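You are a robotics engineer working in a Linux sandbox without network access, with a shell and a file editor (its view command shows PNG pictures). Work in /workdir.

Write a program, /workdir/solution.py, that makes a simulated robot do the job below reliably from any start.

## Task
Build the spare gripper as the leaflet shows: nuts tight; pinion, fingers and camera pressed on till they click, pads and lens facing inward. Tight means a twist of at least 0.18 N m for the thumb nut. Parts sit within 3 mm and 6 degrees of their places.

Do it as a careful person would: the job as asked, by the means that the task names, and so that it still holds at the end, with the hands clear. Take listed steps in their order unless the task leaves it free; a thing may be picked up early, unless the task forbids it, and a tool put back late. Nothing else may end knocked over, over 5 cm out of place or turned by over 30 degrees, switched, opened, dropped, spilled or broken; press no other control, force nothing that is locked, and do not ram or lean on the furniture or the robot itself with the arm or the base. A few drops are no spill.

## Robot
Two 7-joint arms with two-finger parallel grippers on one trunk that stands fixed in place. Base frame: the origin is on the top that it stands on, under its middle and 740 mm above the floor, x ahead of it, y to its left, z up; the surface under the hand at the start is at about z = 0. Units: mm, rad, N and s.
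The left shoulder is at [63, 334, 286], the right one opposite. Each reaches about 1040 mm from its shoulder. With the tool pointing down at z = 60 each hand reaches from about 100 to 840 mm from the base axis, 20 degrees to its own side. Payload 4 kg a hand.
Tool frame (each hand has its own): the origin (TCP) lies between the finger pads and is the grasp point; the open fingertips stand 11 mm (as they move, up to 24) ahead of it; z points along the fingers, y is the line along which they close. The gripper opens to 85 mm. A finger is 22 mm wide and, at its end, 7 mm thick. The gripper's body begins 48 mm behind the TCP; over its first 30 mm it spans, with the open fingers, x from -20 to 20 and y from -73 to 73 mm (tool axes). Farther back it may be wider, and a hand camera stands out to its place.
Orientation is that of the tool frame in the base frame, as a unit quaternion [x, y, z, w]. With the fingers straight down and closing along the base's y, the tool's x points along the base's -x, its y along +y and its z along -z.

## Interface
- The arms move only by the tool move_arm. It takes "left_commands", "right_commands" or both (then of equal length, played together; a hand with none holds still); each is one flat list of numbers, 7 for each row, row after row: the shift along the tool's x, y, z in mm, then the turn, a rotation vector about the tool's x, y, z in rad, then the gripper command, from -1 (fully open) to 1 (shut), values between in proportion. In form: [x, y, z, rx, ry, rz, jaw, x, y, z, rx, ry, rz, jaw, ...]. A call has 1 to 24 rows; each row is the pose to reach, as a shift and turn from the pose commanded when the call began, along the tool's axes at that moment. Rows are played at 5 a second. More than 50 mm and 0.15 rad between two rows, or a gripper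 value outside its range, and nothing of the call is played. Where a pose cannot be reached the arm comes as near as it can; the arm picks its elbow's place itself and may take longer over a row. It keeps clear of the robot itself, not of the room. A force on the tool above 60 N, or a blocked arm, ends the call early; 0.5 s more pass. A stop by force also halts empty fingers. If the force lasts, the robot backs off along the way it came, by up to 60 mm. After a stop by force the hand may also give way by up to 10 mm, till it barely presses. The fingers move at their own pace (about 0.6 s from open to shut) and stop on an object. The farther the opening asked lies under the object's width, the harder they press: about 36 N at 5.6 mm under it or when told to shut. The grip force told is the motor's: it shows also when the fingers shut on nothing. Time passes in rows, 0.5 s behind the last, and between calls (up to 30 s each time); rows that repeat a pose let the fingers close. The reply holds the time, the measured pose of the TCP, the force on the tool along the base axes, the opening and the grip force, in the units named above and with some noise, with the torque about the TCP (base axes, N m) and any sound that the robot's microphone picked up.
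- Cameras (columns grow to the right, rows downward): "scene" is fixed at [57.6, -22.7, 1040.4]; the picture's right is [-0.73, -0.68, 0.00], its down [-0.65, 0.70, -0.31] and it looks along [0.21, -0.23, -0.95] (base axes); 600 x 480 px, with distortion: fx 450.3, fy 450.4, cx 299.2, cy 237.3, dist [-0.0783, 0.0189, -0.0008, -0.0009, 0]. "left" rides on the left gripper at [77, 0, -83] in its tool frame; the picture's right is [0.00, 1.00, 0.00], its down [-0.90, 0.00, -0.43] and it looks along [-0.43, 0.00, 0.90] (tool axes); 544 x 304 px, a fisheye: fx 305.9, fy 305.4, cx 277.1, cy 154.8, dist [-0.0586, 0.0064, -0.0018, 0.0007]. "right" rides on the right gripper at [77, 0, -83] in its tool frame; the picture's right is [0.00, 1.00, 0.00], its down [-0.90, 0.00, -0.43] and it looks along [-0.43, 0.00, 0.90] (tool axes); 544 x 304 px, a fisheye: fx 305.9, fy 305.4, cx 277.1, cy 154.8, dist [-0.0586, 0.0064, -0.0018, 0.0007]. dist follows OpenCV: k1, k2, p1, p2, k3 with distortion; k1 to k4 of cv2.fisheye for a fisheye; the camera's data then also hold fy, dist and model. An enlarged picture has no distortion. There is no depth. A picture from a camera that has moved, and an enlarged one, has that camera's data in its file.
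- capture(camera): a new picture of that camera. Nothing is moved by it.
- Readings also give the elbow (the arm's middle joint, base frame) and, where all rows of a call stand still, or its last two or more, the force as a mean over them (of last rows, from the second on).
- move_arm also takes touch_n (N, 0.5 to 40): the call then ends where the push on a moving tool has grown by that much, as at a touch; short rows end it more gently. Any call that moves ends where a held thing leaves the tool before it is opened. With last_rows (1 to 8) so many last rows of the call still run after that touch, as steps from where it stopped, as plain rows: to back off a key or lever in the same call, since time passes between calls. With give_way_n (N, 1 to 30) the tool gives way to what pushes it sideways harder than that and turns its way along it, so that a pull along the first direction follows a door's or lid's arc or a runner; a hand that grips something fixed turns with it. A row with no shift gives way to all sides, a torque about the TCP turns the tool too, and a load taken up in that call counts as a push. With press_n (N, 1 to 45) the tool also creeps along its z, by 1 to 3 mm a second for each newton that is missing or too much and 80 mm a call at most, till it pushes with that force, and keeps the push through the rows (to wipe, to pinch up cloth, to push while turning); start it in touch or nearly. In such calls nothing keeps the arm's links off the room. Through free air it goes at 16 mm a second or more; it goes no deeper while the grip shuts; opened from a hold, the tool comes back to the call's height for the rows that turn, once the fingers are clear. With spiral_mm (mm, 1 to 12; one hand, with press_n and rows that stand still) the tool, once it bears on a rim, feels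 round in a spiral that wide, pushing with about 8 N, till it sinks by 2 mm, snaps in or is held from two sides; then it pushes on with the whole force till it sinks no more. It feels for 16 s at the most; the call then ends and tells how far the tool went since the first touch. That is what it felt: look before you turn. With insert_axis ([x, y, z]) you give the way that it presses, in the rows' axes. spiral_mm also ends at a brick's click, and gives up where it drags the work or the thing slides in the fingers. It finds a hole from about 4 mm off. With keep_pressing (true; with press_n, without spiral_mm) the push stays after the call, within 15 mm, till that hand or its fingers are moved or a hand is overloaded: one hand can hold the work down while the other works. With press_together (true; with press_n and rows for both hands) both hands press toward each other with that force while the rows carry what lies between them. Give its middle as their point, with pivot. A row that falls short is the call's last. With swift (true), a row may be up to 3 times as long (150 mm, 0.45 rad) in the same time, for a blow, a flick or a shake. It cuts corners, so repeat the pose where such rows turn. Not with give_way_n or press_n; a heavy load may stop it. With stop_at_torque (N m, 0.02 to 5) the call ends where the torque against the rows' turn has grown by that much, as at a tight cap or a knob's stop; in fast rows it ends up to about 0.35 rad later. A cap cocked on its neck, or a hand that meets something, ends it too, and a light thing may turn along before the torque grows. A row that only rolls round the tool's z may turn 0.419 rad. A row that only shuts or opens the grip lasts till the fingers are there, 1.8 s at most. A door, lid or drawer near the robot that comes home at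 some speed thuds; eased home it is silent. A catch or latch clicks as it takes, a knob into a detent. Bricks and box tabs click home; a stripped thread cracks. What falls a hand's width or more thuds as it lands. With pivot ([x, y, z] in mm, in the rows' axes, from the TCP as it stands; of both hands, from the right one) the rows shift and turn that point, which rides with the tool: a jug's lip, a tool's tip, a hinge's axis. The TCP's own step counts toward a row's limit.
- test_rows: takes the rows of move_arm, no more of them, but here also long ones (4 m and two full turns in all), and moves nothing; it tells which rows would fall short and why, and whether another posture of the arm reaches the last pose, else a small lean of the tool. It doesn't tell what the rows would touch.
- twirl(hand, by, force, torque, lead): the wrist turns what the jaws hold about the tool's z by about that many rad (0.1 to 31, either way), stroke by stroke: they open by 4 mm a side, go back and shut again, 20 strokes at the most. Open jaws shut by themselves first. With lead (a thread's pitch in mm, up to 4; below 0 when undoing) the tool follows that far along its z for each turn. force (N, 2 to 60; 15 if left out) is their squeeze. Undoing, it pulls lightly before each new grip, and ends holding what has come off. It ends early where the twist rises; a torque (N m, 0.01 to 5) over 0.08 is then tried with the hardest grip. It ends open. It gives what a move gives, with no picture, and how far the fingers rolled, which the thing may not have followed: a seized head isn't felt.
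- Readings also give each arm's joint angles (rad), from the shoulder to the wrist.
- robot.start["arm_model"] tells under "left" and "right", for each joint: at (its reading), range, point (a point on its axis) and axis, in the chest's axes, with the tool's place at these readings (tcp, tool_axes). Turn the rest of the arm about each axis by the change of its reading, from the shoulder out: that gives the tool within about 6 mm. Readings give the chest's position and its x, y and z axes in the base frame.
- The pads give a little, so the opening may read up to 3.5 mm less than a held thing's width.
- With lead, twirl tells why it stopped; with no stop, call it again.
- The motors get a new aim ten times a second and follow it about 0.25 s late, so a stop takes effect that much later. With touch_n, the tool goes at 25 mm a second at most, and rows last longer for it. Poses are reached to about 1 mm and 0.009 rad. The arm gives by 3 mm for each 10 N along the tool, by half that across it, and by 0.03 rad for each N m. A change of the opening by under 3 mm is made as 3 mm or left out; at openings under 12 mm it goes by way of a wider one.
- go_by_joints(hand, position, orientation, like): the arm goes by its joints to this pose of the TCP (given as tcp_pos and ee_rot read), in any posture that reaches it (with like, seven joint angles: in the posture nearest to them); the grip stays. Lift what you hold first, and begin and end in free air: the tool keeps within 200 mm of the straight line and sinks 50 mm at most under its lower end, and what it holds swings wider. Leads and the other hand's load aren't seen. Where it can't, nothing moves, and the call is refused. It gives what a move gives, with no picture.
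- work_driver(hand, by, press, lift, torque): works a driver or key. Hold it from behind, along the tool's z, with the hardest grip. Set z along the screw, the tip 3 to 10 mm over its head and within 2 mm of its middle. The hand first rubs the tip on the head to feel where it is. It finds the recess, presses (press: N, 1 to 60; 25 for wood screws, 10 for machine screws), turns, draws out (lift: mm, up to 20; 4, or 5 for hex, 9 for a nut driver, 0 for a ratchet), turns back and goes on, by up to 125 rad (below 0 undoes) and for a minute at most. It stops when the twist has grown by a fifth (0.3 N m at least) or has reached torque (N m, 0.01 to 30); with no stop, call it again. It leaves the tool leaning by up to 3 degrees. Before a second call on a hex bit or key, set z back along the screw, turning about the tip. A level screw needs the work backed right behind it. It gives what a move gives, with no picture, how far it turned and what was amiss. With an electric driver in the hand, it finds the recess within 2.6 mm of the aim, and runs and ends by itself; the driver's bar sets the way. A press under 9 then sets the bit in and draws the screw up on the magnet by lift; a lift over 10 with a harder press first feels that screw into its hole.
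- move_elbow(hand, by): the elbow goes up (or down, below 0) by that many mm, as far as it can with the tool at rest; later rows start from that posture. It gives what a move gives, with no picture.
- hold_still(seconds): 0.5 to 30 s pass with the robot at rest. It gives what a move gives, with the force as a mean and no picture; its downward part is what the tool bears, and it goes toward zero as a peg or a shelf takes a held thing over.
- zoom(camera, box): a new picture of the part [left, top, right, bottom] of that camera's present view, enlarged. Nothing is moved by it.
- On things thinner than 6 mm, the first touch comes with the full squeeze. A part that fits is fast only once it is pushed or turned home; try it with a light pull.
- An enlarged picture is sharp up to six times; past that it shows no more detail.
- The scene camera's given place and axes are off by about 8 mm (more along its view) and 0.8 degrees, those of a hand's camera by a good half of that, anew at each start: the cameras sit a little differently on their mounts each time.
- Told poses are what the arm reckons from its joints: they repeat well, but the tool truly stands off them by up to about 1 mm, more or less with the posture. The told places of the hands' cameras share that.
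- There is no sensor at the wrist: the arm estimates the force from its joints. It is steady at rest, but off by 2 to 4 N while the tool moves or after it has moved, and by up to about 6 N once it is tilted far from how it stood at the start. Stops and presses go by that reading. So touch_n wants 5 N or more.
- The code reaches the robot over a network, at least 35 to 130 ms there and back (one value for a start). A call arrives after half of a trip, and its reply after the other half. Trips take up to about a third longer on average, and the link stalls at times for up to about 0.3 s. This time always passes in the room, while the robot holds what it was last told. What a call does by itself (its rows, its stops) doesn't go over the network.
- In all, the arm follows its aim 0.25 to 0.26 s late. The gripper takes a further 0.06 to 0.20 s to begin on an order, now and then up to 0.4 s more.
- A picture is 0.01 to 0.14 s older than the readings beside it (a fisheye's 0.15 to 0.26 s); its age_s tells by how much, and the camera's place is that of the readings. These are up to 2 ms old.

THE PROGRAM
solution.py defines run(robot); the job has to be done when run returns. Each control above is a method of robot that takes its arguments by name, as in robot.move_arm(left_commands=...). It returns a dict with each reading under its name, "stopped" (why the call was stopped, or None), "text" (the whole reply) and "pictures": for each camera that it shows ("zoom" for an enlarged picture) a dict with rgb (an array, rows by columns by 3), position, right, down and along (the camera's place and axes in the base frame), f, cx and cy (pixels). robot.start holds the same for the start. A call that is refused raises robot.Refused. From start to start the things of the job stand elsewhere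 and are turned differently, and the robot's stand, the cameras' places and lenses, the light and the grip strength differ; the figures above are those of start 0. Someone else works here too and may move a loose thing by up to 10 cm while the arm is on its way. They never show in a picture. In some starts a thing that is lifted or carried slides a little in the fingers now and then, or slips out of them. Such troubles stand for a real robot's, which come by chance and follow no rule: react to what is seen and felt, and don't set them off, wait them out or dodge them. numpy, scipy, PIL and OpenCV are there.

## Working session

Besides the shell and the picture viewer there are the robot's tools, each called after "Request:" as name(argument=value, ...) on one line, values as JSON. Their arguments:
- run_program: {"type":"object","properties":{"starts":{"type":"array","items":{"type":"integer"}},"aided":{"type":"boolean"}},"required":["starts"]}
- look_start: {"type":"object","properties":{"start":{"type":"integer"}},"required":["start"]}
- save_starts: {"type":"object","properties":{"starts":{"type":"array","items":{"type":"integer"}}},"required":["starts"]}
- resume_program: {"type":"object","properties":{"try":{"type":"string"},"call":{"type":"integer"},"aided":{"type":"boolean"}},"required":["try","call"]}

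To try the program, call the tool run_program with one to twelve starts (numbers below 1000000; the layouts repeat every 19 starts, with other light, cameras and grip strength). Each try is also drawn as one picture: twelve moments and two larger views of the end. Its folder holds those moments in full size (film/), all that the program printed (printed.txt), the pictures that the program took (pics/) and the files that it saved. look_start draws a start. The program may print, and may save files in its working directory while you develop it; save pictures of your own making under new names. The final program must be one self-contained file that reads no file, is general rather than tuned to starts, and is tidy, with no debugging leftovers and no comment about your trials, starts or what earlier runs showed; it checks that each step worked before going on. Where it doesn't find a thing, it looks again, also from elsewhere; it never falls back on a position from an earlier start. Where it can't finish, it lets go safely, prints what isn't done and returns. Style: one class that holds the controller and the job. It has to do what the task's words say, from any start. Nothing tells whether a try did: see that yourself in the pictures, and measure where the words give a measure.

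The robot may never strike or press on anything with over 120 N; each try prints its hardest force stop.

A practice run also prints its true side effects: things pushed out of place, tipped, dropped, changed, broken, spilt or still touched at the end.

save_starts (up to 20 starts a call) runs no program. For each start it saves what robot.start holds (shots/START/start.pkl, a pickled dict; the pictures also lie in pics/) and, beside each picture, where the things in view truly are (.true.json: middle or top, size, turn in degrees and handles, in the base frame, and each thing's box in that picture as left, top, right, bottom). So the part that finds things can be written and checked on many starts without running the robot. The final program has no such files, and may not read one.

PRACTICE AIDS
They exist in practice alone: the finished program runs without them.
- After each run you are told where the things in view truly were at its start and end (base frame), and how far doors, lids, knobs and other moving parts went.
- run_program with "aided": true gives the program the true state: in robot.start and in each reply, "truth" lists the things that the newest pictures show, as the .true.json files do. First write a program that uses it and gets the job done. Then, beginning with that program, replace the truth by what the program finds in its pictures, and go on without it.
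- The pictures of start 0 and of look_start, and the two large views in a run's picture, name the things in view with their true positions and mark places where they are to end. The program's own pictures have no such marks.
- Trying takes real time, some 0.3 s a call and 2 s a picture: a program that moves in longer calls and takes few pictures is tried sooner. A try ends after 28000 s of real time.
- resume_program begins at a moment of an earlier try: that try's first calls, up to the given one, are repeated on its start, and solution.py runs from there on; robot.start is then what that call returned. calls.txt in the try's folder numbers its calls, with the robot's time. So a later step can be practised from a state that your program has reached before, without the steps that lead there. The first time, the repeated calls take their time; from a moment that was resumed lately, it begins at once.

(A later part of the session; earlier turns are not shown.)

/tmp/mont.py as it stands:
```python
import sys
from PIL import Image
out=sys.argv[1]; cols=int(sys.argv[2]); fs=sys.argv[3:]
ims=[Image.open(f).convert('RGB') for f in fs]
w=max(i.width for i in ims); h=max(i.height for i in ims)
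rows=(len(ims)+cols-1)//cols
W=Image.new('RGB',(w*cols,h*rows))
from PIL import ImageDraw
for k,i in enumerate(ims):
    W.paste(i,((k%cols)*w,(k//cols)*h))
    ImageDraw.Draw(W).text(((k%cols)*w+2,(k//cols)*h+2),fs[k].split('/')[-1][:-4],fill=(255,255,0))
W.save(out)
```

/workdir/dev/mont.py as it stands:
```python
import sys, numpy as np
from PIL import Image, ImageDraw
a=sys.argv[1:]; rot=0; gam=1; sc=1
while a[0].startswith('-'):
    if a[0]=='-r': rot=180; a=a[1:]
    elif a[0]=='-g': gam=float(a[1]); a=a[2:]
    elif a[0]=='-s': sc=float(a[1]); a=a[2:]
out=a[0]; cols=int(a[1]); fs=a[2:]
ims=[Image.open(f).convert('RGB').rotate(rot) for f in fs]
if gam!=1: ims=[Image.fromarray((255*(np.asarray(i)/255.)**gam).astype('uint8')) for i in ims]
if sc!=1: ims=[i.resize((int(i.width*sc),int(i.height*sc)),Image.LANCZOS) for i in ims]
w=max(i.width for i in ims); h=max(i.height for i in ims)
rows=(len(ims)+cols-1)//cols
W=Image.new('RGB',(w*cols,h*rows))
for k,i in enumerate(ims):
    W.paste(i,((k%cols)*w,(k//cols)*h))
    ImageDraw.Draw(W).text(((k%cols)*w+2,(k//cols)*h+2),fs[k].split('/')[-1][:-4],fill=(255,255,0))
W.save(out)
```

View /tmp/m.png

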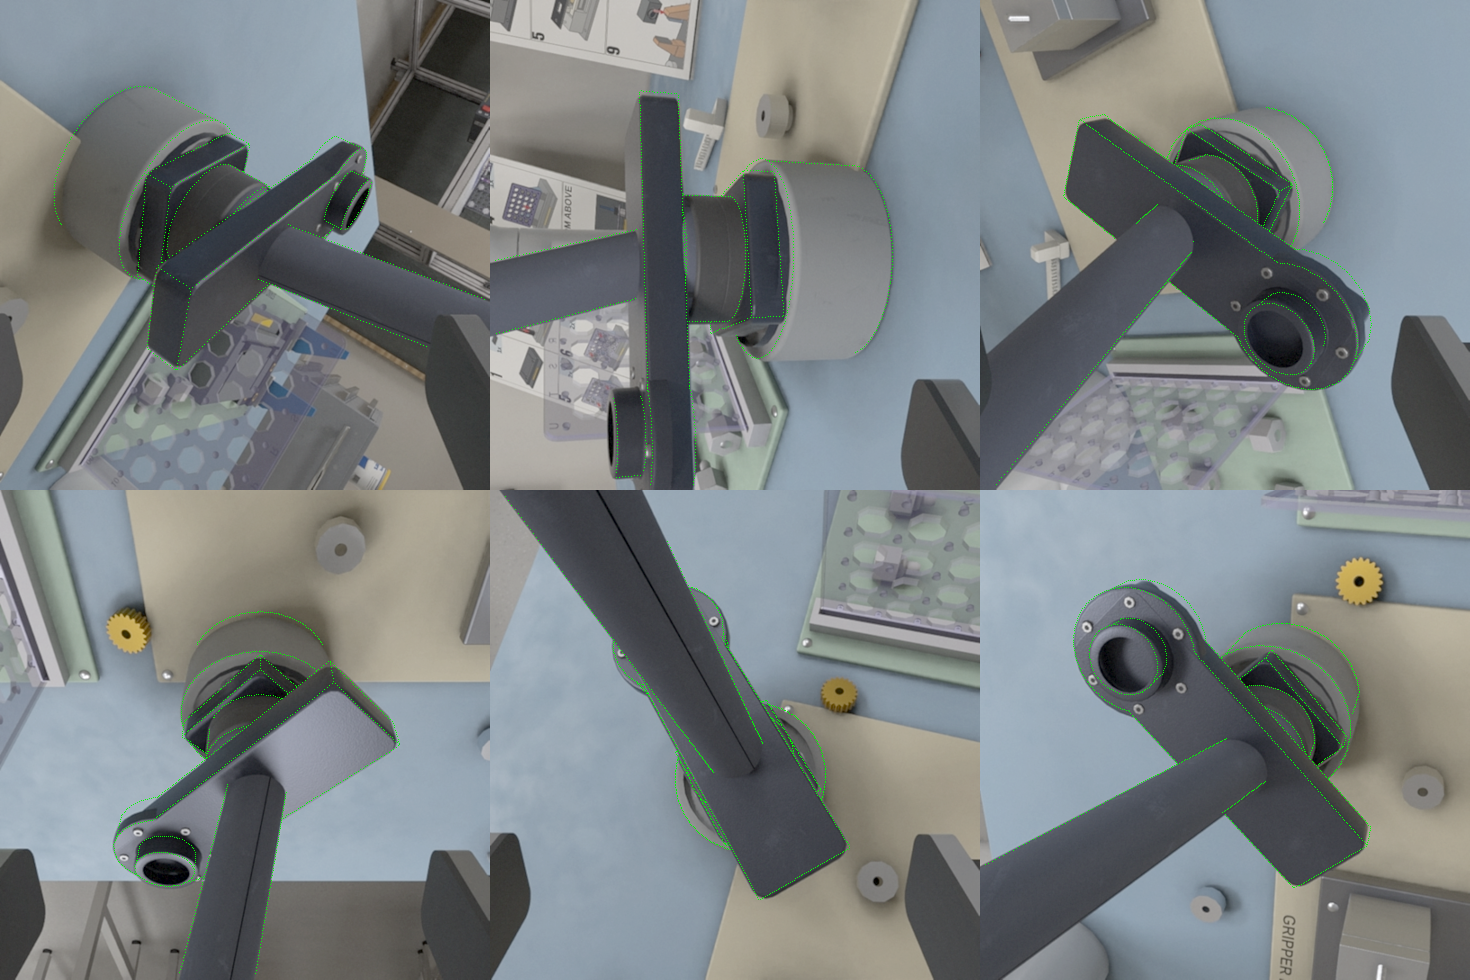

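```bash
cd /workdir; s() { d=runs/022_start$1; n=$(grep -n "^TROUBLE $2" $d/log.txt | sed -n "${4:-1}p" | cut -d: -f1); echo "--- $1 $2"; sed -n "$((n-$3)),${n}p" $d/log.txt | grep -v "hold_\|test_\|go_by" | sed 's/ M \[[^]]*\]//' | cut -c1-190; }; s 6 "pinion: no way" 14; s 6 "first rack" 14; s 8 "pinion: the pinion did" 16; s 8 "pinion: the jaws" 12; s 8 "first rack" 12;  s 13 "pinion: the jaws" 12; s 7 "pinion: the pinion did" 16
```

```text
--- 6 pinion: no way
  #120 208.10 move_ r {'touch_n': 18} [-243.19   82.4    46.13] lean 0 F [2.1, 0.7, -0.2] w 25.10 g 29.30  
  #121 209.90 move_ r  [-243.24   81.98  109.63] lean 0 F [1.9, -0.5, -1.1] w 25.10 g 29.50  
load 30 share 0.89 [0.29 0.   0.23] [-0.13  0.23  0.01]
load 31 share 0.90 [-0.01  0.02  0.01] [-0.01 -0.    0.01]
fit 32 housing share 0.82 len 1496 change [-0.19  0.18  0.67 -0.01  0.01  0.03]
fit 33 motor share 0.88 len 204 change [ 0.27  0.13  0.   -0.   -0.   -0.01]
  #129 215.00 move_ r  [  1.57   0.23 101.67] lean 0 F [1.5, 2.0, 2.1] w 25.10 g 29.60  
  #130 216.60 move_ r {'touch_n': 6} [ 1.43  0.95 91.37] lean 0 F [1.6, 1.9, 2.0] w 25.10 g 29.90  stopped in row 4 (right hand): TOUCH
left [0.18 0.77 2.3 ]
  #131 218.00 move_ r  [ 1.5  -0.25 91.17] lean 0 F [2.5, 1.3, 1.5] w 33.30 g 0.00  
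  #132 219.20 move_ r  [  0.58   0.05 143.97] lean 0 F [1.9, 1.8, -1.7] w 33.30 g 0.10  
TROUBLE pinion: no way to press on the pinion
--- 6 first rack
ident 43 [ 32. 200.  11.] ['rack'] rack 0.87/306 rack 0.44/-56 TRUE [ 0.1  0.4 -0.6] tilt 0 cpu 0.78
fit 44 rack share 0.87 len 824 change [ 0.77  0.56 -0.31  0.07 -0.11  0.09]
LOCATED rack [ 50.37 214.61  17.13] tilt 0 TRUE [ 0.1  0.4 -0.6] tilt 0
plan 0.46 left leans 0.13 0.06 w 12 to [-34.   0.  62.] cpu 0.14
  #200 337.70 move_ l  [ 18.69 199.42 112.91] lean 0 F [-0.2, 0.3, 1.3] w 24.10 g 0.20  
fit 45 rack share 0.84 len 327 change [-0.37  0.01  0.07 -0.    0.06  0.  ]
  #202 338.80 move_ l  [ 18.85 199.04  72.91] lean 0 F [-0.1, 0.2, 0.7] w 24.10 g 0.10  
  #203 340.80 move_ l {'touch_n': 10} [ 18.44 198.93  37.71] lean 0 F [-0.3, 1.3, 1.3] w 24.10 g 0.10  
  #204 341.90 move_ l  [ 18.51 199.    37.71] lean 0 F [0.0, 1.6, 1.8] w 0.00 g 24.20  
TROUBLE first rack: the jaws did not close on the rack as planned
--- 8 pinion: the pinion did
ident 37 [-292.  -63.    8.] ['pinion'] pinion 0.93/269 pinion 0.45/-28 TRUE [-1.   0.6 -1.3] tilt 27 cpu 1.98
fit 38 pinion share 0.93 len 627 change [ 1.03 -0.98  2.49  0.31  0.3   0.02]
LOCATED pinion [-292.16  -62.29   10.75] tilt 27 TRUE [-1.   0.6 -1.2] tilt 27
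plan 5.74 right leans 9.81 29.99 w 26 to [ 0.01  0.17 62.4 ] cpu 18.89
  #122 238.70 move_ r  [-294.48  -47.62  109.59] lean 10 F [0.1, 0.3, 0.3] w 38.00 g 0.10  
fit 39 pinion share 0.87 len 361 change [-0.32  0.09  0.03 -0.15 -0.11  0.03]
  #124 240.30 move_ r  [-291.65  -56.33   52.01] lean 10 F [1.3, -0.5, -0.9] w 38.00 g 0.00  
  #125 241.70 move_ r {'touch_n': 10} [-291.45  -58.96   35.02] lean 10 F [0.8, 0.5, -0.3] w 38.00 g 0.00  
  #126 242.90 move_ r  [-292.05  -58.16   36.31] lean 10 F [2.7, 1.5, 2.1] w 24.80 g 31.00  
  #127 244.10 move_ r {'touch_n': 18} [-291.85  -56.54   47.11] lean 10 F [1.7, 0.6, -1.3] w 0.00 g 23.70  stopped in row 3 (right hand): the held thing left the tool; the commanded pose is 
STOPPED 127 move_arm stopped in row 3 (right hand): the held thing left the tool; the commanded pose is now the measured one
TROUBLE pinion: the pinion did not come up with the hand
--- 8 pinion: the jaws
ident 40 [-292.  -57.    4.] ['pinion'] pinion 0.92/266 pinion 0.45/-30 TRUE [-0.8 -0.2 -0.8] tilt 25 cpu 1.91
fit 41 pinion share 0.26 len 626 change [-0.59  1.29  0.84 -0.61  0.57  0.25]
LOCATED pinion [-292.95  -62.49   10.36] tilt 25 TRUE [-0.8 -0.2 -0.8] tilt 25
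plan 7.76 right leans 16.76 37.49 w 26 to [ 0.01  0.17 62.4 ] cpu 68.61
  #143 317.40 move_ r  [-292.84  -79.02  108.75] lean 17 F [1.5, 1.2, 0.9] w 38.00 g 0.00  
fit 42 pinion share 0.89 len 369 change [-0.37  0.14  0.08 -0.13 -0.06  0.04]
  #145 318.80 move_ r  [-290.14  -71.43   51.14] lean 17 F [2.9, 1.7, 0.1] w 38.00 g 0.10  
  #146 320.20 move_ r {'touch_n': 10} [-288.83  -68.96   34.53] lean 17 F [2.9, 0.2, 1.3] w 38.00 g 0.00  
  #147 321.60 move_ r  [-290.64  -69.15   37.93] lean 17 F [0.9, 2.8, 5.5] w 0.00 g 20.90  
TROUBLE pinion: the jaws did not close on the pinion as planned
--- 8 first rack
ident 54 [143. 165.  14.] ['rack'] rack 0.81/234 rack 0.38/-108 TRUE [-0.8 -0.  -1.6] tilt 0 cpu 0.79
fit 55 rack share 0.81 len 746 change [ 0.93  0.79 -2.33 -0.02  0.27 -0.02]
LOCATED rack [164.48 174.57  17.14] tilt 0 TRUE [-0.8 -0.  -1.6] tilt 0
plan 0.52 right leans 0.09 0.07 w 12 to [-34.   0.  62.] cpu 0.38
  #214 461.80 move_ r  [130.23 168.1  112.84] lean 0 F [2.9, -0.2, 1.4] w 23.50 g 0.10  
fit 56 rack share 0.80 len 290 change [ 0.42 -0.2   0.04 -0.02  0.02 -0.02]
  #216 463.00 move_ r  [130.17 168.16  72.54] lean 0 F [1.6, 0.4, 1.3] w 23.50 g 0.10  
  #217 465.20 move_ r {'touch_n': 10} [130.8  168.22  37.14] lean 0 F [1.1, -0.1, 0.9] w 23.50 g 0.10  
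  #218 466.40 move_ r  [130.9  168.12  37.14] lean 0 F [1.1, -0.2, 0.9] w 0.00 g 25.40  
TROUBLE first rack: the jaws did not close on the rack as planned
--- 13 pinion: the jaws
ident 29 [-152.   -8.   10.] ['pinion'] pinion 0.95/251 pinion 0.29/-129 TRUE [0.5 0.3 0.3] tilt 0 cpu 1.81
fit 30 pinion share 0.95 len 563 change [ 0.18 -0.18  0.97  0.42  0.06 -0.04]
LOCATED pinion [-151.62   -8.25   10.88] tilt 0 TRUE [0.5 0.3 0.3] tilt 0
plan 2.47 right leans 7.62 7.57 w 26 to [ 0.05  0.13 62.4 ] cpu 17.28
  #105 201.10 move_ r  [-150.24   -5.73  162.95] lean 8 F [0.6, 0.2, 0.3] w 38.50 g 0.00  
fit 31 pinion share 0.84 len 213 change [-0.34 -0.13 -0.02 -0.02  0.01  0.01]
  #107 202.80 move_ r  [-150.32   -6.14   49.65] lean 8 F [-0.3, -1.1, 2.6] w 38.50 g 0.00  
  #108 204.30 move_ r {'touch_n': 10} [-149.88   -6.13   33.45] lean 8 F [0.1, -0.4, 0.7] w 38.50 g 0.10  
  #109 205.50 move_ r  [-149.88   -6.13   33.45] lean 8 F [0.1, -0.4, 0.7] w 0.00 g 24.10  
TROUBLE pinion: the jaws did not close on the pinion as planned
--- 7 pinion: the pinion did
ident 119 [ 30. 191.   2.] ['pinion'] pinion 0.94/242 pinion 0.39/-72 TRUE [ 0.4 -0.1  0.3] tilt 0 cpu 1.77
fit 120 pinion share 0.94 len 550 change [-0.09 -0.12  2.92  0.95 -0.77  0.04]
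LOCATED pinion [ 29.89 191.19   5.11] tilt 0 TRUE [ 0.4 -0.1  0.3] tilt 0
plan 4.34 right leans 15.03 14.99 w 26 to [ 0.18  0.54 62.4 ] cpu 24.77
  #310 646.20 move_ r  [ 36.29 194.2  104.83] lean 15 F [0.7, 0.4, -1.4] w 37.60 g 0.00  
fit 121 pinion share 0.91 len 293 change [-0.28  0.24  0.11  0.19  0.07  0.02]
  #312 647.50 move_ r  [ 35.57 193.7   45.93] lean 15 F [-0.1, 0.9, 0.3] w 37.60 g 0.10  
  #313 648.90 move_ r {'touch_n': 10} [ 36.07 193.71  29.53] lean 15 F [1.5, 1.9, 0.2] w 37.60 g 0.10  
  #314 650.00 move_ r  [ 36.27 194.81  30.53] lean 15 F [0.7, 2.7, 2.0] w 24.90 g 23.40  
  #315 651.20 move_ r {'touch_n': 18} [ 35.77 194.6   42.23] lean 15 F [1.6, 0.7, 0.4] w 0.00 g 19.60  stopped in row 3 (right hand): the held thing left the tool; the commanded pose is now 
STOPPED 315 move_arm stopped in row 3 (right hand): the held thing left the tool; the commanded pose is now the measured one
TROUBLE pinion: the pinion did not come up with the hand
```

```bash
cd /workdir; grep -h "^ident\|^survey\|LOCATED\|TROUBLE" runs/022_start7/log.txt | head -60 | cut -c1-150 | awk 'NR>17' | head -32; s() { d=runs/022_start$1; n=$(grep -n "^TROUBLE $2" $d/log.txt | sed -n "${4:-1}p" | cut -d: -f1); echo "--- $1 $2"; sed -n "$((n-$3)),${n}p" $d/log.txt | grep -v "hold_\|test_\|go_by" | sed 's/ M \[[^]]*\]//' | cut -c1-190; }; s 3 "first rack: the spot" 28; s 3 "first finger: the finger has" 30
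```

```text
survey 19 10 parts
survey 20 10 parts
ident 22 [187. 183.  15.] ['motor', 'cover', 'nut', 'camera'] nut 0.49/-1 nut 0.45/-3 cover 0.44/-5 TRUE [-246.5  377.4    3.5] tilt 0 cpu 1.86
ident 23 [354. 373.  15.] ['motor', 'cover', 'nut', 'camera'] motor -0.61/-0 cover 0.00/-0 cover -0.61/-0 TRUE [-230.2  290.9    2.8] tilt 0 cpu 1.12
survey 21 10 parts
ident 25 [359.  14.  15.] ['motor', 'rack', 'cover', 'nut', 'camera'] camera 0.78/72 camera 0.60/27 cover -0.61/-0 TRUE [ 0.8  0.3 -0.5] tilt 0 cpu 2.
ident 26 [380.  20.  15.] ['motor', 'cover'] cover 0.75/70 cover 0.75/36 cover -0.61/-0 TRUE [66.4 70.7 -0.2] tilt 0 cpu 0.74
survey 24 12 parts
survey 27 12 parts
ident 29 [189. 198.  15.] ['motor', 'cover', 'nut', 'camera'] cover 0.83/78 cover 0.58/10 nut 0.38/-11 TRUE [-20.7   1.8   2.7] tilt 0 cpu 1.72
ident 30 [350. 437.  15.] ['motor', 'cover'] cover -0.61/-0 cover -0.61/-0 cover -0.61/-0 TRUE [-319.3   44.3    3.7] tilt 0 cpu 0.70
survey 28 13 parts
survey 31 13 parts
ident 33 [ 36. 110.  15.] ['motor', 'rack', 'cover', 'nut', 'camera'] nut 0.61/8 nut 0.52/1 rack 0.48/-3 TRUE [-190.2  223.4   -2.2] tilt 0 cpu 2.37
ident 34 [ 36. 150.  15.] ['motor', 'cover'] motor 0.46/-10 cover -0.00/-49 motor 0.27/-56 TRUE [0.5 0.9 1.1] tilt 0 cpu 1.00
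ident 35 [170. 199.  15.] ['motor', 'cover', 'nut', 'camera'] nut 0.56/4 nut 0.40/-6 camera 0.33/-25 TRUE [-274.2  352.6    1.7] tilt 0 cpu 1.58
ident 36 [351.  38.  15.] ['motor', 'cover'] cover -0.61/-0 cover -0.61/-0 motor 0.04/-80 TRUE [ 82.1 284.2   2. ] tilt 0 cpu 0.95
survey 32 13 parts
ident 38 [ 42. 142.  15.] ['motor', 'cover', 'nut', 'camera'] motor 0.64/23 cover -0.61/-0 cover -0.61/-0 TRUE [3.2 1.9 9.6] tilt 0 cpu 1.75
survey 37 13 parts
survey 39 13 parts
ident 41 [ 29. 106.  15.] ['motor', 'rack', 'cover', 'nut', 'camera'] camera 0.78/45 camera 0.79/43 cover 0.54/10 TRUE [-111.  -330.8   -0.1] tilt 0 c
ident 42 [ 39. 153.  15.] ['motor', 'cover'] motor 0.53/5 cover -0.35/-0 cover 0.00/-0 TRUE [-3.1 -5.8  2.1] tilt 0 cpu 1.10
survey 40 14 parts
survey 43 14 parts
ident 45 [538.  65.  15.] ['motor', 'rack', 'cover', 'nut', 'camera'] camera 0.25/-33 cover 0.39/-37 cover 0.39/-40 TRUE [-183.9  206.1   -4.1] tilt 0
survey 44 14 parts
survey 46 14 parts
ident 48 [ 34. 152.  15.] ['motor', 'cover'] motor 0.35/-36 cover 0.25/-83 cover 0.18/-86 TRUE [-1.3 -0.2 -2.3] tilt 0 cpu 1.11
survey 47 14 parts
ident 50 [184. 192.  15.] ['motor', 'cover', 'camera'] camera 0.26/-37 motor 0.33/-39 camera 0.31/-39 TRUE [-178.2 -179.3   -1.8] tilt 0 cpu 1.51
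ident 51 [368.  30.  15.] ['motor', 'cover'] motor 0.09/-62 cover -0.19/-79 cover -0.15/-110 TRUE [119.9 336.5   2.9] tilt 0 cpu 0.86
--- 3 first rack: the spot
ident 38 [-271. -232.   12.] ['rack'] rack 0.79/212 rack 0.29/-166 TRUE [-0.  -0.2 -0.9] tilt 0 cpu 0.72
fit 39 rack share 0.79 len 733 change [-1.35  1.72 -0.85  0.44  0.17 -0.14]
LOCATED rack [-262.73 -212.24   17.37] tilt 0 TRUE [-0.  -0.2 -0.9] tilt 0
plan 1.68 right leans 7.26 7.50 w 12 to [380. -20.   0.] cpu 99.83
  #160 299.90 move_ r  [-285.34 -241.67  112.44] lean 7 F [-0.5, -0.6, -0.2] w 24.40 g 0.10  
fit 40 rack share 0.82 len 325 change [-0.72  0.18  0.06  0.02  0.04 -0.01]
  #162 301.00 move_ r  [-285.75 -241.85   72.64] lean 7 F [0.8, 0.1, -1.6] w 24.40 g 0.00  
  #163 303.10 move_ r {'touch_n': 10} [-286.07 -241.73   38.24] lean 7 F [0.3, 1.0, -0.9] w 24.40 g 0.00  
  #164 304.10 move_ r  [-285.97 -241.83   38.14] lean 7 F [0.4, 0.7, -1.1] w 11.80 g 26.90  
  #165 305.20 move_ r {'touch_n': 18} [-285.97 -241.84   50.24] lean 7 F [-0.2, 1.7, -2.4] w 11.80 g 26.90  
  #166 307.00 move_ r  [-284.83 -241.37  112.64] lean 7 F [0.7, -0.4, -1.7] w 11.80 g 26.90  
load 41 share 0.81 [-0.29  0.02 -0.18] [-0.03  0.67  0.03]
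TROUBLE first rack: no free way for the right arm
SAVED trouble167 call 167
load 42 share 0.79 [-0.11 -0.01 -0.02] [ 0.01 -0.25 -0.  ]
  #175 324.90 move_ r  [ 59.86 231.8   46.32] lean 9 F [-0.3, 0.0, 3.4] w 11.80 g 26.10  
  #176 326.10 move_ r {'touch_n': 6} [ 59.26 232.4   44.22] lean 8 F [-0.7, -0.5, -1.4] w 11.80 g 27.20  stopped in row 3 (right hand): TOUCH
left [-0.83  0.76  7.74]
TROUBLE first rack: the spot for setting down is not free
--- 3 first finger: the finger has
ident 93 [321.  98.  10.] ['finger'] finger 0.86/240 finger 0.52/9 TRUE [ 0.9  0.8 -1.4] tilt 92 cpu 1.16
fit 94 finger share 0.86 len 668 change [-1.54  1.32  0.27 -0.22 -0.05 -0.62]
LOCATED finger [312.4   94.96  11.32] tilt 92 TRUE [ 0.9  0.8 -1.4] tilt 92
plan 10.73 right leans 32.17 60.03 w 22 to [-34.56   0.14  78.  ] cpu 0.68
  #674 1226.60 move_ r  [317.71 100.79 106.68] lean 32 F [1.0, 0.2, -0.5] w 34.00 g 0.10  
fit 95 finger share 0.91 len 254 change [-0.64  0.08 -0.19  0.05  0.11 -0.01]
  #676 1227.70 move_ r  [317.94 101.71  66.28] lean 32 F [0.5, -1.1, -0.5] w 34.00 g 0.20  
  #677 1229.80 move_ r {'touch_n': 10} [317.29 101.92  31.48] lean 32 F [-1.4, 0.2, -1.3] w 34.00 g 0.00  
  #678 1231.00 move_ r  [317.29 101.82  32.38] lean 32 F [-0.7, -0.1, -1.0] w 21.80 g 27.30  
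  #679 1232.10 move_ r {'touch_n': 18} [318.01 101.22  44.08] lean 32 F [-0.4, 0.2, -1.6] w 21.80 g 26.10  
  #680 1233.90 move_ r  [318.11 100.59 107.08] lean 32 F [0.0, -0.1, -0.8] w 21.80 g 26.90  
load 96 share 0.86 [0.01 0.07 0.16] [-0.03 -0.81  0.14]
load 97 share 0.82 [0.07 0.1  0.19] [ 0.05  2.09 -0.05]
fit 98 housing share 0.78 len 68 change [ 0.16 -0.26  0.34  0.   -0.01 -0.03]
fit 99 rack share 0.72 len 70 change [-0.49 -1.03  0.    0.    0.    0.07]
TROUBLE first finger: the finger has slid too far in the jaws
```

```bash
cd /workdir/runs; python ../dev/mont.py -s 0.62 /tmp/m.png 4 022_start7/f026_0_ident.jpg 022_start7/f029_0_ident.jpg 022_start7/f034_0_ident.jpg 022_start7/f038_0_ident.jpg 022_start7/f041_0_ident.jpg 022_start7/f042_0_ident.jpg 022_start7/f048_0_ident.jpg 022_start3/f042_load_rack.jpg; grep -h "^ident\|^survey\|LOCATED\|TROUBLE" 022_start7/log.txt | head -17 | cut -c1-150; grep -B2 "TROUBLE getting" 022_start10/log.txt | cut -c1-300
```

```text
ident 3 [167.  96.  15.] ['motor', 'cover'] cover 0.94/221 cover 0.93/217 motor 0.55/12 TRUE [ 0.9 -0.4 -0.3] tilt 0 cpu 1.05
ident 4 [ 20. 139.  15.] ['motor', 'cover', 'camera'] camera 0.84/59 camera 0.84/59 motor 0.42/-35 TRUE [-127.6 -339.9   -3.9] tilt 0 cpu 1.32
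ident 5 [  44. -182.   15.] ['finger'] finger 0.84/133 finger 0.57/21 TRUE [ 0.8 -1.   0.7] tilt 92 cpu 0.47
ident 6 [175. 171.  15.] ['finger'] finger 0.92/144 finger 0.65/42 TRUE [ 0.4  0.3 -1.8] tilt 92 cpu 0.43
ident 7 [-179.  170.   15.] ['motor', 'rack', 'cover', 'nut', 'camera'] rack 0.87/147 rack 0.71/68 camera 0.72/14 TRUE [ 0.5  1.8 -2.9] tilt 0 cpu 1.8
ident 8 [ 40. 145.  15.] ['motor', 'cover'] cover -0.61/-0 cover -0.61/-0 motor 0.30/-34 TRUE [ -42.7 -263.2  -21.5] tilt 0 cpu 0.72
ident 9 [ 33. 182.  15.] ['pinion'] pinion 0.81/109 pinion 0.53/7 TRUE [ 2.   0.9 -3.6] tilt 0 cpu 0.41
survey 2 6 parts
ident 11 [-170.   34.   15.] ['rack', 'nut', 'camera'] rack 0.78/119 rack 0.65/44 nut 0.36/-17 TRUE [ 0.4  0.2 -0.6] tilt 0 cpu 1.14
ident 12 [-301.  243.   15.] ['motor', 'rack', 'cover', 'nut', 'camera'] nut 0.98/54 nut 0.58/16 cover -0.61/-0 TRUE [ 0.1  0.6 -0.9] tilt 0 cpu 1.59
ident 13 [-192.  -85.   15.] ['nut'] nut 0.93/64 nut 0.56/13 TRUE [-0.4 -0.3 -0.5] tilt 0 cpu 0.37
survey 10 9 parts
ident 15 [360.   9.  15.] ['motor', 'rack', 'cover', 'nut', 'camera'] camera 0.41/-21 camera 0.42/-22 nut 0.23/-33 TRUE [-4.5 -2.8 -7.2] tilt 0 cpu 2.
ident 16 [245. -25.  15.] ['bracket'] bracket 0.95/69 bracket 0.95/68 bracket 0.54/6 TRUE [2.4 0.1 2. ] tilt 0 cpu 0.71
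ident 17 [176. 199.  15.] ['motor', 'cover', 'nut', 'camera'] nut 0.53/2 nut 0.45/-5 camera 0.36/-26 TRUE [-268.5  372.1   -0.8] tilt 0 cpu 1.81
ident 18 [ 38. 153.  15.] ['motor', 'cover'] cover 0.65/13 cover 0.78/12 motor 0.57/6 TRUE [  18.6 -223.4   11.2] tilt 0 cpu 1.18
survey 14 10 parts
SWING left [0.161, 0.297, 0.035, 1.166, -0.037, 1.672, 1.258] [0.108, 0.308, 0.054, 1.155, -0.041, 1.68, 1.233] [-0.209, 0.323, 0.499, 1.515, -0.155, 1.344, -2.421]
SWING left [0.161, 0.297, 0.035, 1.166, -0.037, 1.672, 1.258] [-0.53, -0.246, -0.0, 1.703, 0.0, 1.684, 0.007] [-0.209, 0.323, 0.499, 1.515, -0.155, 1.344, -2.421]
TROUBLE getting ready: the left arm was stopped on its way: None
```

View /tmp/m.png

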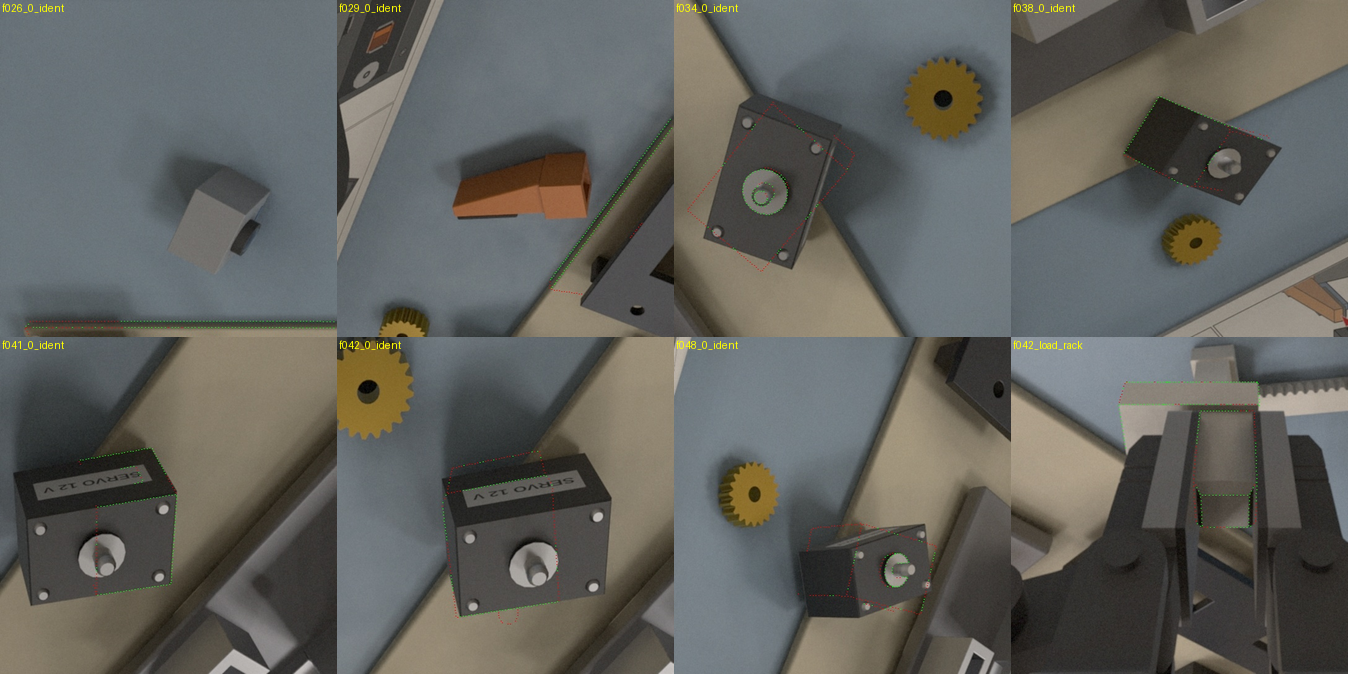

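```bash
cd /workdir; sed -n '95,223p' src/cc_find.py; grep -h "^ident\|^survey\|LOCATED\|TROUBLE" runs/022_start3/log.txt | head -24 | cut -c1-150
```

```text
    tones = sample(cv2.GaussianBlur(view.image, (0, 0), max(0.5 * cell * scale, 0.5)), pixels) @ TONES - view.table
    seen = within(view, pixels, 1) & (sample(view.mask, pixels) < 0.01) & (inset(TABLE, x, y) > 8)
    bare, rim = np.zeros_like(tones), np.zeros_like(seen)
    for mat, tone in MAT_TONES:
        bare[inset(mat, x, y) > 0] = tone
        rim |= np.abs(inset(mat, x, y)) < 3 + 3 / scale
    odd = tones - bare
    sheen = cv2.medianBlur(np.clip(128 + 200 * odd[..., 1] * seen, 0, 255).astype(np.uint8), int(55 / cell) * 2 + 1)
    warmer = odd[..., 1] - np.clip((sheen - 128.0) / 200, -0.06, 0.1)
    strong = (tones[..., 1] > 0.7) | (tones[..., 1] < -0.15) | (tones[..., 0] < -0.85) | (tones[..., 0] > 0.55)
    return Record(x=x, y=y, points=points, tones=tones, odd=odd, known=seen & (strong | ~rim),
                  thing=seen & (strong | ~rim & (np.abs(warmer) > 0.07)))


def table_tone(top, earlier):
    """The bare table's tone in a top view that counts from an earlier one; that stays if too little bench shows."""
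    odd = top.odd[top.known]
    if len(odd) < 150:
        return earlier
    warmths = np.linspace(-0.5, 0.5, 51)
    alike = np.abs(odd[:, 1] - warmths[:, None]) < 0.05
    return earlier + np.median(odd[alike[alike.sum(1).argmax()]], 0)


def painted(top, paints):
    """Where a top view shows a thing of one of these paints."""
    ranges = [PAINTS[paint] for paint in paints if paint in PAINTS]
    return top.thing & np.any([((top.tones > low) & (top.tones < high)).all(2) for low, high in ranges], 0)


def blobs(top, cell):
    """Patches of a top view that may be parts, each with the kinds that its colour allows."""
    found, solid = [], np.ones((int(5 / cell) + 1,) * 2, np.uint8)
    for paints in (("brass",), ("orange",), ("blue",), ("dark", "grey", "steel", "cream")):
        labels, count = ndimage.label(cv2.morphologyEx(painted(top, paints).astype(np.uint8), cv2.MORPH_OPEN, solid))
        for label in np.flatnonzero(np.bincount(labels.ravel())[1:] * cell ** 2 > 110) + 1:
            patch = labels == label
            kinds = [kind for kind in KINDS.values() if kind.paint in paints and painted(top, [kind.paint])[patch].mean() > 0.2]
            found.append(Record(points=top.points[patch], kinds=kinds))
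    return found


def match_outlines(kind, poses, views, tops, frame):
    """Slides the shadows of poses over top views; gives each one's best score and the pose moved to that place."""
    solids = [corners for corners, paint in kind.form.solids if paint != "hole"]
    ends, corners = np.cumsum([len(c) for c in solids])[:-1], np.concatenate(solids)
    found = []
    for T in poses:
        if kind.paint == "steel" and abs(T[2, 2]) > 0.6:  # Its sides mirror the bench, so only the upper face shows.
            body = solids[0]
            ends, corners = [], body[(body[:, 2] - body[:, 2].mean()) * T[2, 2] > 0]
        elif kind.paint == "steel":
            ends, corners = [], solids[0]
        score, pull, firmness = 0.0, np.zeros(3), np.diag([1e-4, 1e-4, 0.01])
        middle = apply(T, kind.form.middle)
        for view, top in zip(views, tops):
            eye, points = view.T[:3, 3], np.r_[apply(T, corners), [middle]]
            flat = eye + (points - eye) * ((top.points[0, 0, 2] - eye[2]) / (points[:, 2] - eye[2]))[:, None]
            cells = apply(inverse(frame), flat)[:, :2] / top.cell
            cells -= cells.min(0)
            stamp = np.zeros(np.minimum(cells.max(0)[::-1].astype(int) + 2, top.x.shape), np.float32)
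            for part in np.split((16 * cells[:-1]).astype(np.int32), ends):
                cv2.fillConvexPoly(stamp, cv2.convexHull(part), 1, shift=4)
            fits = cv2.matchTemplate(top.evidence, stamp, cv2.TM_CCORR)
            best = np.unravel_index(fits.argmax(), fits.shape)
            spot = top.points[0, 0] + frame[:3, :2] @ (cells[-1] + best[::-1]) * top.cell
            across = np.eye(3) - np.outer(unit(spot - eye), unit(spot - eye))
            score, pull, firmness = score + fits[best] * top.cell ** 2, pull + across @ (spot - middle), firmness + across
        found.append(Record(score=score, T=shift(*np.linalg.solve(firmness, pull)) @ T))
    return sorted(found, key=lambda guess: -guess.score)


def distinct(kind, guesses, degrees, count):
    """The first few guesses that are turned differently from each other."""
    kept = []
    for guess in guesses:
        if len(kept) < count and all(gap(nearest_alike(kind, guess.T, k.T), k.T)[1] > degrees for k in kept):
            kept.append(guess)
    return kept


def merit(fit):
    """By how many mm a fit's edges are borne out more than by chance."""
    return (fit.share - 0.5) * fit.length


def recognise(kind, views, frame, near, spread, blinds):
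    """Poses of a part that lies within `spread` of a point of the surface under it, the likeliest first."""
    form, cell, tops = kind.form, max(kind.form.radius / 30, 1.0), []
    for view in views:
        away = near - view.T[:3, 3]
        spot = apply(inverse(frame), near + away * min(form.radius / 2, 20) / -away[2])
        top = top_view(view, frame, spot, 1.4 * form.radius + spread, cell, near[2])
        top.cell, own = cell, painted(top, set(kind.look.paints))
        top.evidence = np.where(own, 1, np.where(top.thing, -0.1, -0.7) * top.known).astype(np.float32)
        tops.append(top)
    tilts = [turn(apply(turn(Z, azimuth), X), tilt) for azimuth in range(0, 360, 45) for tilt in (14, 28)]
    guesses = []
    for rest in rests(kind.name):
        period = kind.period if abs(rest[2, 2]) > 0.99 else 360
        yaws = np.linspace(0, period, int(period * form.radius / 350) + 1, endpoint=False)
        poses = [shift(*near) @ turn(Z, yaw) @ rest for yaw in yaws]
        guesses.append(distinct(kind, match_outlines(kind, poses, views, tops, frame), 40, 2))
    upright, guesses = guesses[0][0], sorted(sum(guesses, []), key=lambda guess: -guess.score)
    leaning = []
    for guess in distinct(kind, [upright] + guesses, 1, 4):
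        middle = shift(*apply(guess.T, form.middle))
        poses = [middle @ tilt @ inverse(middle) @ guess.T for tilt in tilts]
        leaning += match_outlines(kind, poses, views, tops, frame)[:2]
    guesses = distinct(kind, [upright] + guesses[:7] + leaning, 5, 16)
    guesses = [guess for guess in guesses if guess.score > 0.6 * max(g.score for g in guesses) > 0]
    scales = [view.f[0] / np.linalg.norm(near - view.T[:3, 3]) for view in views]
    maps = [edge_maps(view, 1.2 * scale) for view, scale in zip(views, scales)] if guesses else []
    shifts = np.mgrid[-6:6.1:1.5, -6:6.1:1.5, -4:4.1:2].reshape(3, -1).T
    fits = []
    for guess in guesses:
        scores = sum(edge_scores(view, edges, outline(kind.look, guess.T, view, blinds, 2.5 * scale), guess.T, shifts)
                     for view, edges, scale in zip(views, maps, scales))
        T = shift(*shifts[(scores * (1 - 0.01 * np.linalg.norm(shifts, axis=1))).argmax()]) @ guess.T
        fits.append(fit_pose(kind.look, T, views, [8, 8, 6, 12, 12, 12], (3.5, 2, 1.2), blinds))
    spins = (0, 1 / 3, 2 / 3) if len(kind.alike) > 4 else (0,)
    fits = [fit_pose(kind.look, fit.T @ turn(Z, spin * kind.period), views, [6, 6, 4, 8, 8, 8], (1.2, 0.7, 0.4), blinds)
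            for fit in distinct(kind, sorted(fits, key=merit, reverse=True), 4, 4) for spin in spins]
    for fit in fits:
        inside = [(sample(shadow_mask(view, [(kind.look, fit.T)]), project(view, top.points)) > 0.5) & top.known
                  for view, top in zip(views, tops)]
        filled = sum((top.thing & cells).sum() for top, cells in zip(tops, inside)) / max(np.sum(inside), 1)
        fit.share -= 0.7 * max((0.7 if kind.paint == "steel" else 0.87) - filled, 0)
    return distinct(kind, sorted(fits, key=merit, reverse=True), 20, 2)
ident 3 [150. 102.  15.] ['motor', 'cover'] cover 0.91/210 cover 0.91/204 cover 0.58/46 TRUE [0.1 0.8 0.2] tilt 0 cpu 0.96
ident 4 [-76. 128.  15.] ['finger'] finger 0.94/138 finger 0.63/40 TRUE [-0.2  0.   0.6] tilt 92 cpu 0.37
ident 5 [ 43. 153.  15.] ['motor', 'rack', 'cover', 'nut', 'camera'] rack 0.80/128 rack 0.51/2 cover -0.61/-0 TRUE [ 1.1  1.1 -1.7] tilt 5 cpu 1.83
ident 6 [-15. 144.  15.] ['pinion'] pinion 0.77/114 pinion 0.51/3 TRUE [-0.2  0.4  0.4] tilt 16 cpu 0.43
ident 7 [ -92. -221.   15.] ['nut'] nut 0.72/18 nut 0.55/5 TRUE [-0.9  2.2 -2. ] tilt 0 cpu 0.39
ident 8 [-50. 151.  15.] ['motor', 'cover', 'camera'] cover -0.61/-0 cover -0.61/-0 cover -0.56/-67 TRUE [  -9.1 -331.6  -21.7] tilt 0 cpu 0.96
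survey 2 5 parts
ident 10 [-262. -221.   15.] ['rack', 'nut', 'camera'] rack 0.81/91 nut 0.44/-7 nut 0.41/-13 TRUE [-0.6  1.7 -1.9] tilt 0 cpu 1.08
ident 11 [-141.  219.   15.] ['motor', 'cover', 'camera'] motor 0.88/80 camera 0.83/44 camera 0.82/43 TRUE [-0.1  0.7 -1.1] tilt 0 cpu 1.32
ident 12 [-180.   74.   15.] ['rack', 'nut', 'camera'] nut 0.94/63 nut 0.74/33 rack -0.00/-91 TRUE [-0.3  1.3 -0.5] tilt 0 cpu 0.75
survey 9 8 parts
ident 14 [316. 100.  15.] ['finger'] finger 0.87/144 finger 0.54/18 TRUE [1.7 2.2 0. ] tilt 92 cpu 0.51
ident 15 [249. -47.  15.] ['bracket'] bracket 0.97/76 bracket 0.96/75 bracket 0.87/47 TRUE [6.2 1.8 3.7] tilt 0 cpu 0.69
ident 16 [188. 244.  15.] ['motor', 'rack', 'cover', 'nut', 'camera'] camera 0.81/80 camera 0.62/35 nut 0.24/-29 TRUE [ 0.4  0.7 -0.2] tilt 0 cpu 2.27
survey 13 11 parts
ident 17 [-142.  217.   36.] ['motor'] motor 0.83/264 motor 0.68/124 TRUE [-0.2  0.3 -1.2] tilt 0 cpu 1.14
LOCATED motor [-142.23  217.04   25.01] tilt 0 TRUE [-0.2  0.3 -1.2] tilt 0
ident 25 [-17. 147.   8.] ['pinion'] pinion 0.92/228 pinion 0.45/-30 TRUE [-0.2  0.3 -0.4] tilt 16 cpu 1.95
LOCATED pinion [-17.35 146.59   8.95] tilt 16 TRUE [-0.2  0.3 -0.4] tilt 16
TROUBLE pinion: no way to press on the pinion
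ident 36 [ 41. 152.  17.] ['rack'] rack 0.03/-292 rack 0.07/-296 TRUE [  9.7 -31.9  17. ] tilt 0 cpu 0.55
ident 38 [-271. -232.   12.] ['rack'] rack 0.79/212 rack 0.29/-166 TRUE [-0.  -0.2 -0.9] tilt 0 cpu 0.72
LOCATED rack [-262.73 -212.24   17.37] tilt 0 TRUE [-0.  -0.2 -0.9] tilt 0
TROUBLE first rack: no free way for the right arm
```

```bash
cd /workdir; grep -B6 -A6 "TROUBLE getting" runs/022_start10/log.txt | cut -c1-330; n=$(grep -n "===== bracket" runs/022_start12/log.txt | cut -d: -f1); tail -n +$n runs/022_start12/log.txt | grep -v "hold_\|test_\|go_by\|SAVED\|^fit\|^ident\|^SWING" | sed 's/ M \[[^]]*\]//' | cut -c1-170 | head -64
```

```text
  #17 14.20 move_ r  [ 426.3 -561.5  302.9] lean 0 F [0.4, 0.2, 0.2] M [-0.08, 0.01, -0.04] w 85.20 g 0.10  
  #18 15.30 hold_ r {'seconds': 0.5} [ 426.3 -561.5  302.9] lean 0 F [0.5, 0.3, 0.3] M [-0.07, 0.04, -0.04] w 85.20 g 0.00  
calib 0.85 [-0.22 -4.09  4.2   0.19  0.25  0.52]
  #21 22.20 go_by l  [-124.96  470.95  413.2 ] lean 1 F [-7.1, -33.1, 0.8] M [1.42, -0.17, -2.07] w 83.20 g 0.00 [ 0.16  0.3   0.04  1.17 -0.04  1.67  1.26] 
SWING left [0.161, 0.297, 0.035, 1.166, -0.037, 1.672, 1.258] [0.108, 0.308, 0.054, 1.155, -0.041, 1.68, 1.233] [-0.209, 0.323, 0.499, 1.515, -0.155, 1.344, -2.421]
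SWING left [0.161, 0.297, 0.035, 1.166, -0.037, 1.672, 1.258] [-0.53, -0.246, -0.0, 1.703, 0.0, 1.684, 0.007] [-0.209, 0.323, 0.499, 1.515, -0.155, 1.344, -2.421]
TROUBLE getting ready: the left arm was stopped on its way: None
SAVED trouble21 call 21
  #22 23.30 hold_ l {'seconds': 0.5} [-124.68  470.96  413.  ] lean 1 F [-9.0, -33.1, 1.3] M [1.43, -0.32, -2.03] w 82.80 g 0.00  
  #23 24.10 move_ l  [-124.68  470.96  413.  ] lean 1 F [-9.0, -33.2, 1.2] M [1.43, -0.33, -2.02] w 82.80 g 0.10  
  #24 31.30 go_by r  [ 238.83 -449.7   419.8 ] lean 0 F [-0.2, -1.6, 1.3] M [0.31, 0.09, 0.02] w 85.20 g 0.10 [ 0.29 -0.54  1.1   1.56  0.49  1.81 -0.7 ] 
  #25 34.30 go_by l  [ 74.1  141.11 347.5 ] lean 29 F [-0.7, 1.6, -0.4] M [-0.33, 0.04, 0.23] w 84.80 g 0.10 [ 0.65  0.56  0.    1.09 -0.51  1.54  0.47] 
  #26 35.40 hold_ l {'seconds': 0.5} [ 74.16 141.47 348.4 ] lean 29 F [-0.6, 1.4, -0.9] M [-0.31, 0.1, 0.26] w 85.20 g 0.10  
===== bracket 1374.40
LOCATED bracket [240.39  19.7   47.02] tilt 0 TRUE [ 0.3 -0.   0.1] tilt 0
plan 0.18 left leans 0.09 0.01 w 24 to [-0.  60.1 22. ] cpu 0.25
  #770 1388.10 move_ l  [240.49  19.18 128.31] lean 0 F [0.9, -0.4, 0.0] w 36.40 g 0.10  
  #772 1389.00 move_ l  [240.39  19.18 109.11] lean 0 F [2.1, 0.4, -1.6] w 36.40 g 0.10  
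  #773 1391.20 move_ l {'touch_n': 10} [240.5   19.68  73.01] lean 0 F [1.1, 0.2, 0.8] w 36.40 g 0.00  
  #774 1392.40 move_ l  [240.5   19.68  73.11] lean 0 F [1.1, 0.0, 1.2] w 24.10 g 39.00  
  #775 1393.50 move_ l {'touch_n': 18} [241.1   19.87  85.51] lean 0 F [0.7, 1.1, -2.8] w 24.10 g 38.60  
  #776 1394.90 move_ l  [240.29  19.68 129.31] lean 0 F [0.6, 0.0, -0.1] w 24.10 g 39.10  
TROUBLE bracket: the bracket lies askew in the jaws
TROUBLE bracket: the bracket lies askew in the jaws
TROUBLE bracket: the left arm was stopped on its way: stopped (left hand): the held thing left the tool; the commanded pose is now the measured one
  #786 1407.20 move_ l  [ -35.8  -148.29  136.16] lean 0 F [1.1, 0.8, -0.7] w 24.80 g 0.00  
LOCATED bracket [ -16.11 -180.6     4.24] tilt 90 TRUE [ 0.4  1.9 -0.2] tilt 90
plan 0.99 left leans 0.10 0.00 w 24 to [-179.91   -2.5    10.  ] cpu 0.56
  #796 1424.20 move_ l  [ -16.4  -195.03  102.96] lean 0 F [3.5, 1.4, 0.5] w 36.00 g 0.10  
  #798 1425.30 move_ l  [ -16.49 -194.03   63.36] lean 0 F [1.2, 1.8, 0.9] w 36.00 g 0.00  
  #799 1427.50 move_ l {'touch_n': 10} [ -16.18 -193.74   27.36] lean 0 F [1.3, 2.4, 1.1] w 36.00 g 0.10  
  #800 1428.70 move_ l  [ -16.18 -193.83   28.26] lean 0 F [1.9, 2.5, 0.0] w 24.10 g 39.00  
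  #801 1429.90 move_ l {'touch_n': 18} [ -16.28 -194.63   40.26] lean 0 F [0.3, 1.3, -2.2] w 24.10 g 38.30  
  #802 1431.60 move_ l  [ -16.1  -194.73   99.96] lean 0 F [1.1, 0.7, 0.3] w 0.00 g 31.10  stopped in row 6 (left hand): the held thing left the tool; the commanded pose 
STOPPED 802 move_arm stopped in row 6 (left hand): the held thing left the tool; the commanded pose is now the measured one
TROUBLE bracket: the bracket did not come up with the hand
  #804 1433.90 move_ l  [ -16.1  -194.83   99.96] lean 0 F [1.0, 0.9, 0.3] w 24.80 g 0.00  
  #805 1435.10 move_ l  [ -16.2  -194.63  125.86] lean 0 F [0.8, 1.4, -1.0] w 24.80 g 0.10  
LOCATED bracket [ -14.29 -173.93    4.61] tilt 90 TRUE [ 0.6  0.2 -0.5] tilt 90
plan 3.70 left leans 0.09 0.00 w 24 to [-179.91   -2.5    10.  ] cpu 1.91
  #814 1461.60 move_ l  [ -12.28 -188.04  103.46] lean 0 F [1.6, 0.5, 1.0] w 36.00 g 0.00  
  #816 1462.70 move_ l  [ -11.88 -188.44   64.06] lean 0 F [1.3, 0.6, 0.4] w 36.00 g 0.00  
  #817 1464.70 move_ l {'touch_n': 10} [ -12.17 -188.24   28.36] lean 0 F [1.1, 1.7, 1.2] w 36.00 g 0.10  
  #818 1465.80 move_ l  [ -11.97 -188.24   28.66] lean 0 F [1.5, 1.6, 1.4] w 24.10 g 39.20  
  #819 1467.00 move_ l {'touch_n': 18} [ -11.87 -188.44   40.96] lean 0 F [1.3, 0.2, -2.2] w 24.10 g 38.50  
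  #820 1468.80 move_ l  [ -12.28 -188.14  104.06] lean 0 F [0.9, 1.2, -2.2] w 24.10 g 39.20  
load 135 share 0.82 [-0.03  0.03  0.04] [-0.02  1.51  0.  ]
load 136 share 0.80 [-0.03  0.01  0.06] [ 0.09  0.01 -0.02]
  #827 1475.50 move_ l  [-180.06  -54.76   41.32] lean 1 F [2.1, 1.6, 0.1] w 24.10 g 38.60  
  #828 1476.90 move_ l {'touch_n': 6} [-179.36  -54.86   34.82] lean 1 F [1.1, 1.8, 0.9] w 24.10 g 38.80  stopped in row 3 (left hand): TOUCH
left [ 0.62 -0.02  0.96]
  #829 1477.90 move_ l  [-179.36  -54.86   34.82] lean 1 F [0.8, 1.7, 0.0] w 32.80 g 0.10  
  #830 1479.10 move_ l  [-180.08  -54.35  109.52] lean 0 F [0.9, 1.2, -0.6] w 32.80 g 0.00  
LOCATED bracket [-179.78  -40.12    9.41] tilt 90 TRUE [ 0.4 -0.2  0.6] tilt 90
plan 1.24 left leans 0.40 0.00 w 24 to [-179.91   -2.5    10.  ] cpu 0.61
  #841 1508.40 move_ l  [-178.88  -54.76  108.52] lean 0 F [1.2, 0.5, 0.2] w 36.00 g 0.10  
  #843 1509.50 move_ l  [-179.07  -54.06   68.12] lean 0 F [2.4, 1.4, 0.2] w 36.00 g 0.00  
  #844 1511.70 move_ l {'touch_n': 10} [-179.66  -53.96   32.72] lean 0 F [0.1, 0.4, 0.5] w 36.00 g 0.00  
  #845 1512.60 move_ l  [-179.36  -54.06   33.82] lean 0 F [0.5, -0.4, -1.3] w 24.10 g 38.70  
  #846 1514.00 move_ l {'touch_n': 18} [-179.56  -53.76   45.62] lean 0 F [1.4, 0.9, -0.7] w 0.00 g 31.40  stopped in row 3 (left hand): the held thing left the tool; the
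STOPPED 846 move_arm stopped in row 3 (left hand): the held thing left the tool; the commanded pose is now the measured one
TROUBLE bracket: the bracket did not come up with the hand
  #848 1516.10 move_ l  [-179.56  -53.86   45.62] lean 0 F [1.3, 0.7, -0.7] w 24.80 g 0.10  
  #849 1517.30 move_ l  [-179.87  -53.96   70.72] lean 0 F [0.7, 0.0, -2.1] w 24.80 g 0.00  
  #850 1518.50 move_ l  [-179.17  -53.06   95.82] lean 0 F [0.8, 1.3, -2.0] w 24.80 g 0.10  
  #851 1519.60 move_ l  [-178.98  -53.76  121.12] lean 0 F [0.3, 0.9, -0.3] w 24.80 g 0.10  
LOCATED bracket [-179.21  -40.51    9.61] tilt 90 TRUE [0.8 0.1 0.4] tilt 90
plan 5.20 left leans 7.37 7.50 w 24 to [-159.91  217.5     4.  ] cpu 1.86
  #861 1549.60 move_ l  [-177.78  -57.66  108.42] lean 8 F [0.3, 3.1, 1.0] w 36.00 g 0.10  
  #863 1550.70 move_ l  [-178.08  -57.86   68.22] lean 7 F [2.3, 1.9, 1.0] w 36.00 g 0.10  
  #864 1552.90 move_ l {'touch_n': 10} [-178.37  -57.46   33.02] lean 7 F [2.2, 0.9, 0.8] w 36.00 g 0.00  
  #865 1554.10 move_ l  [-178.27  -57.56   33.32] lean 7 F [2.2, 0.9, 1.0] w 0.00 g 31.40  
TROUBLE bracket: the jaws did not close on the bracket as planned
  #867 1556.20 move_ l  [-178.27  -57.56   33.22] lean 7 F [2.3, 0.9, 1.0] w 24.80 g 0.10  
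  #868 1557.40 move_ l  [-178.27  -57.66   59.42] lean 7 F [2.0, 0.3, -0.7] w 24.80 g 0.10  
  #869 1558.60 move_ l  [-177.68  -57.96   84.02] lean 7 F [1.3, 1.3, -0.7] w 24.80 g 0.10  
LOCATED bracket [-124.16  -20.27    9.91] tilt 90 TRUE [-0.2 -0.2  0.1] tilt 90
```

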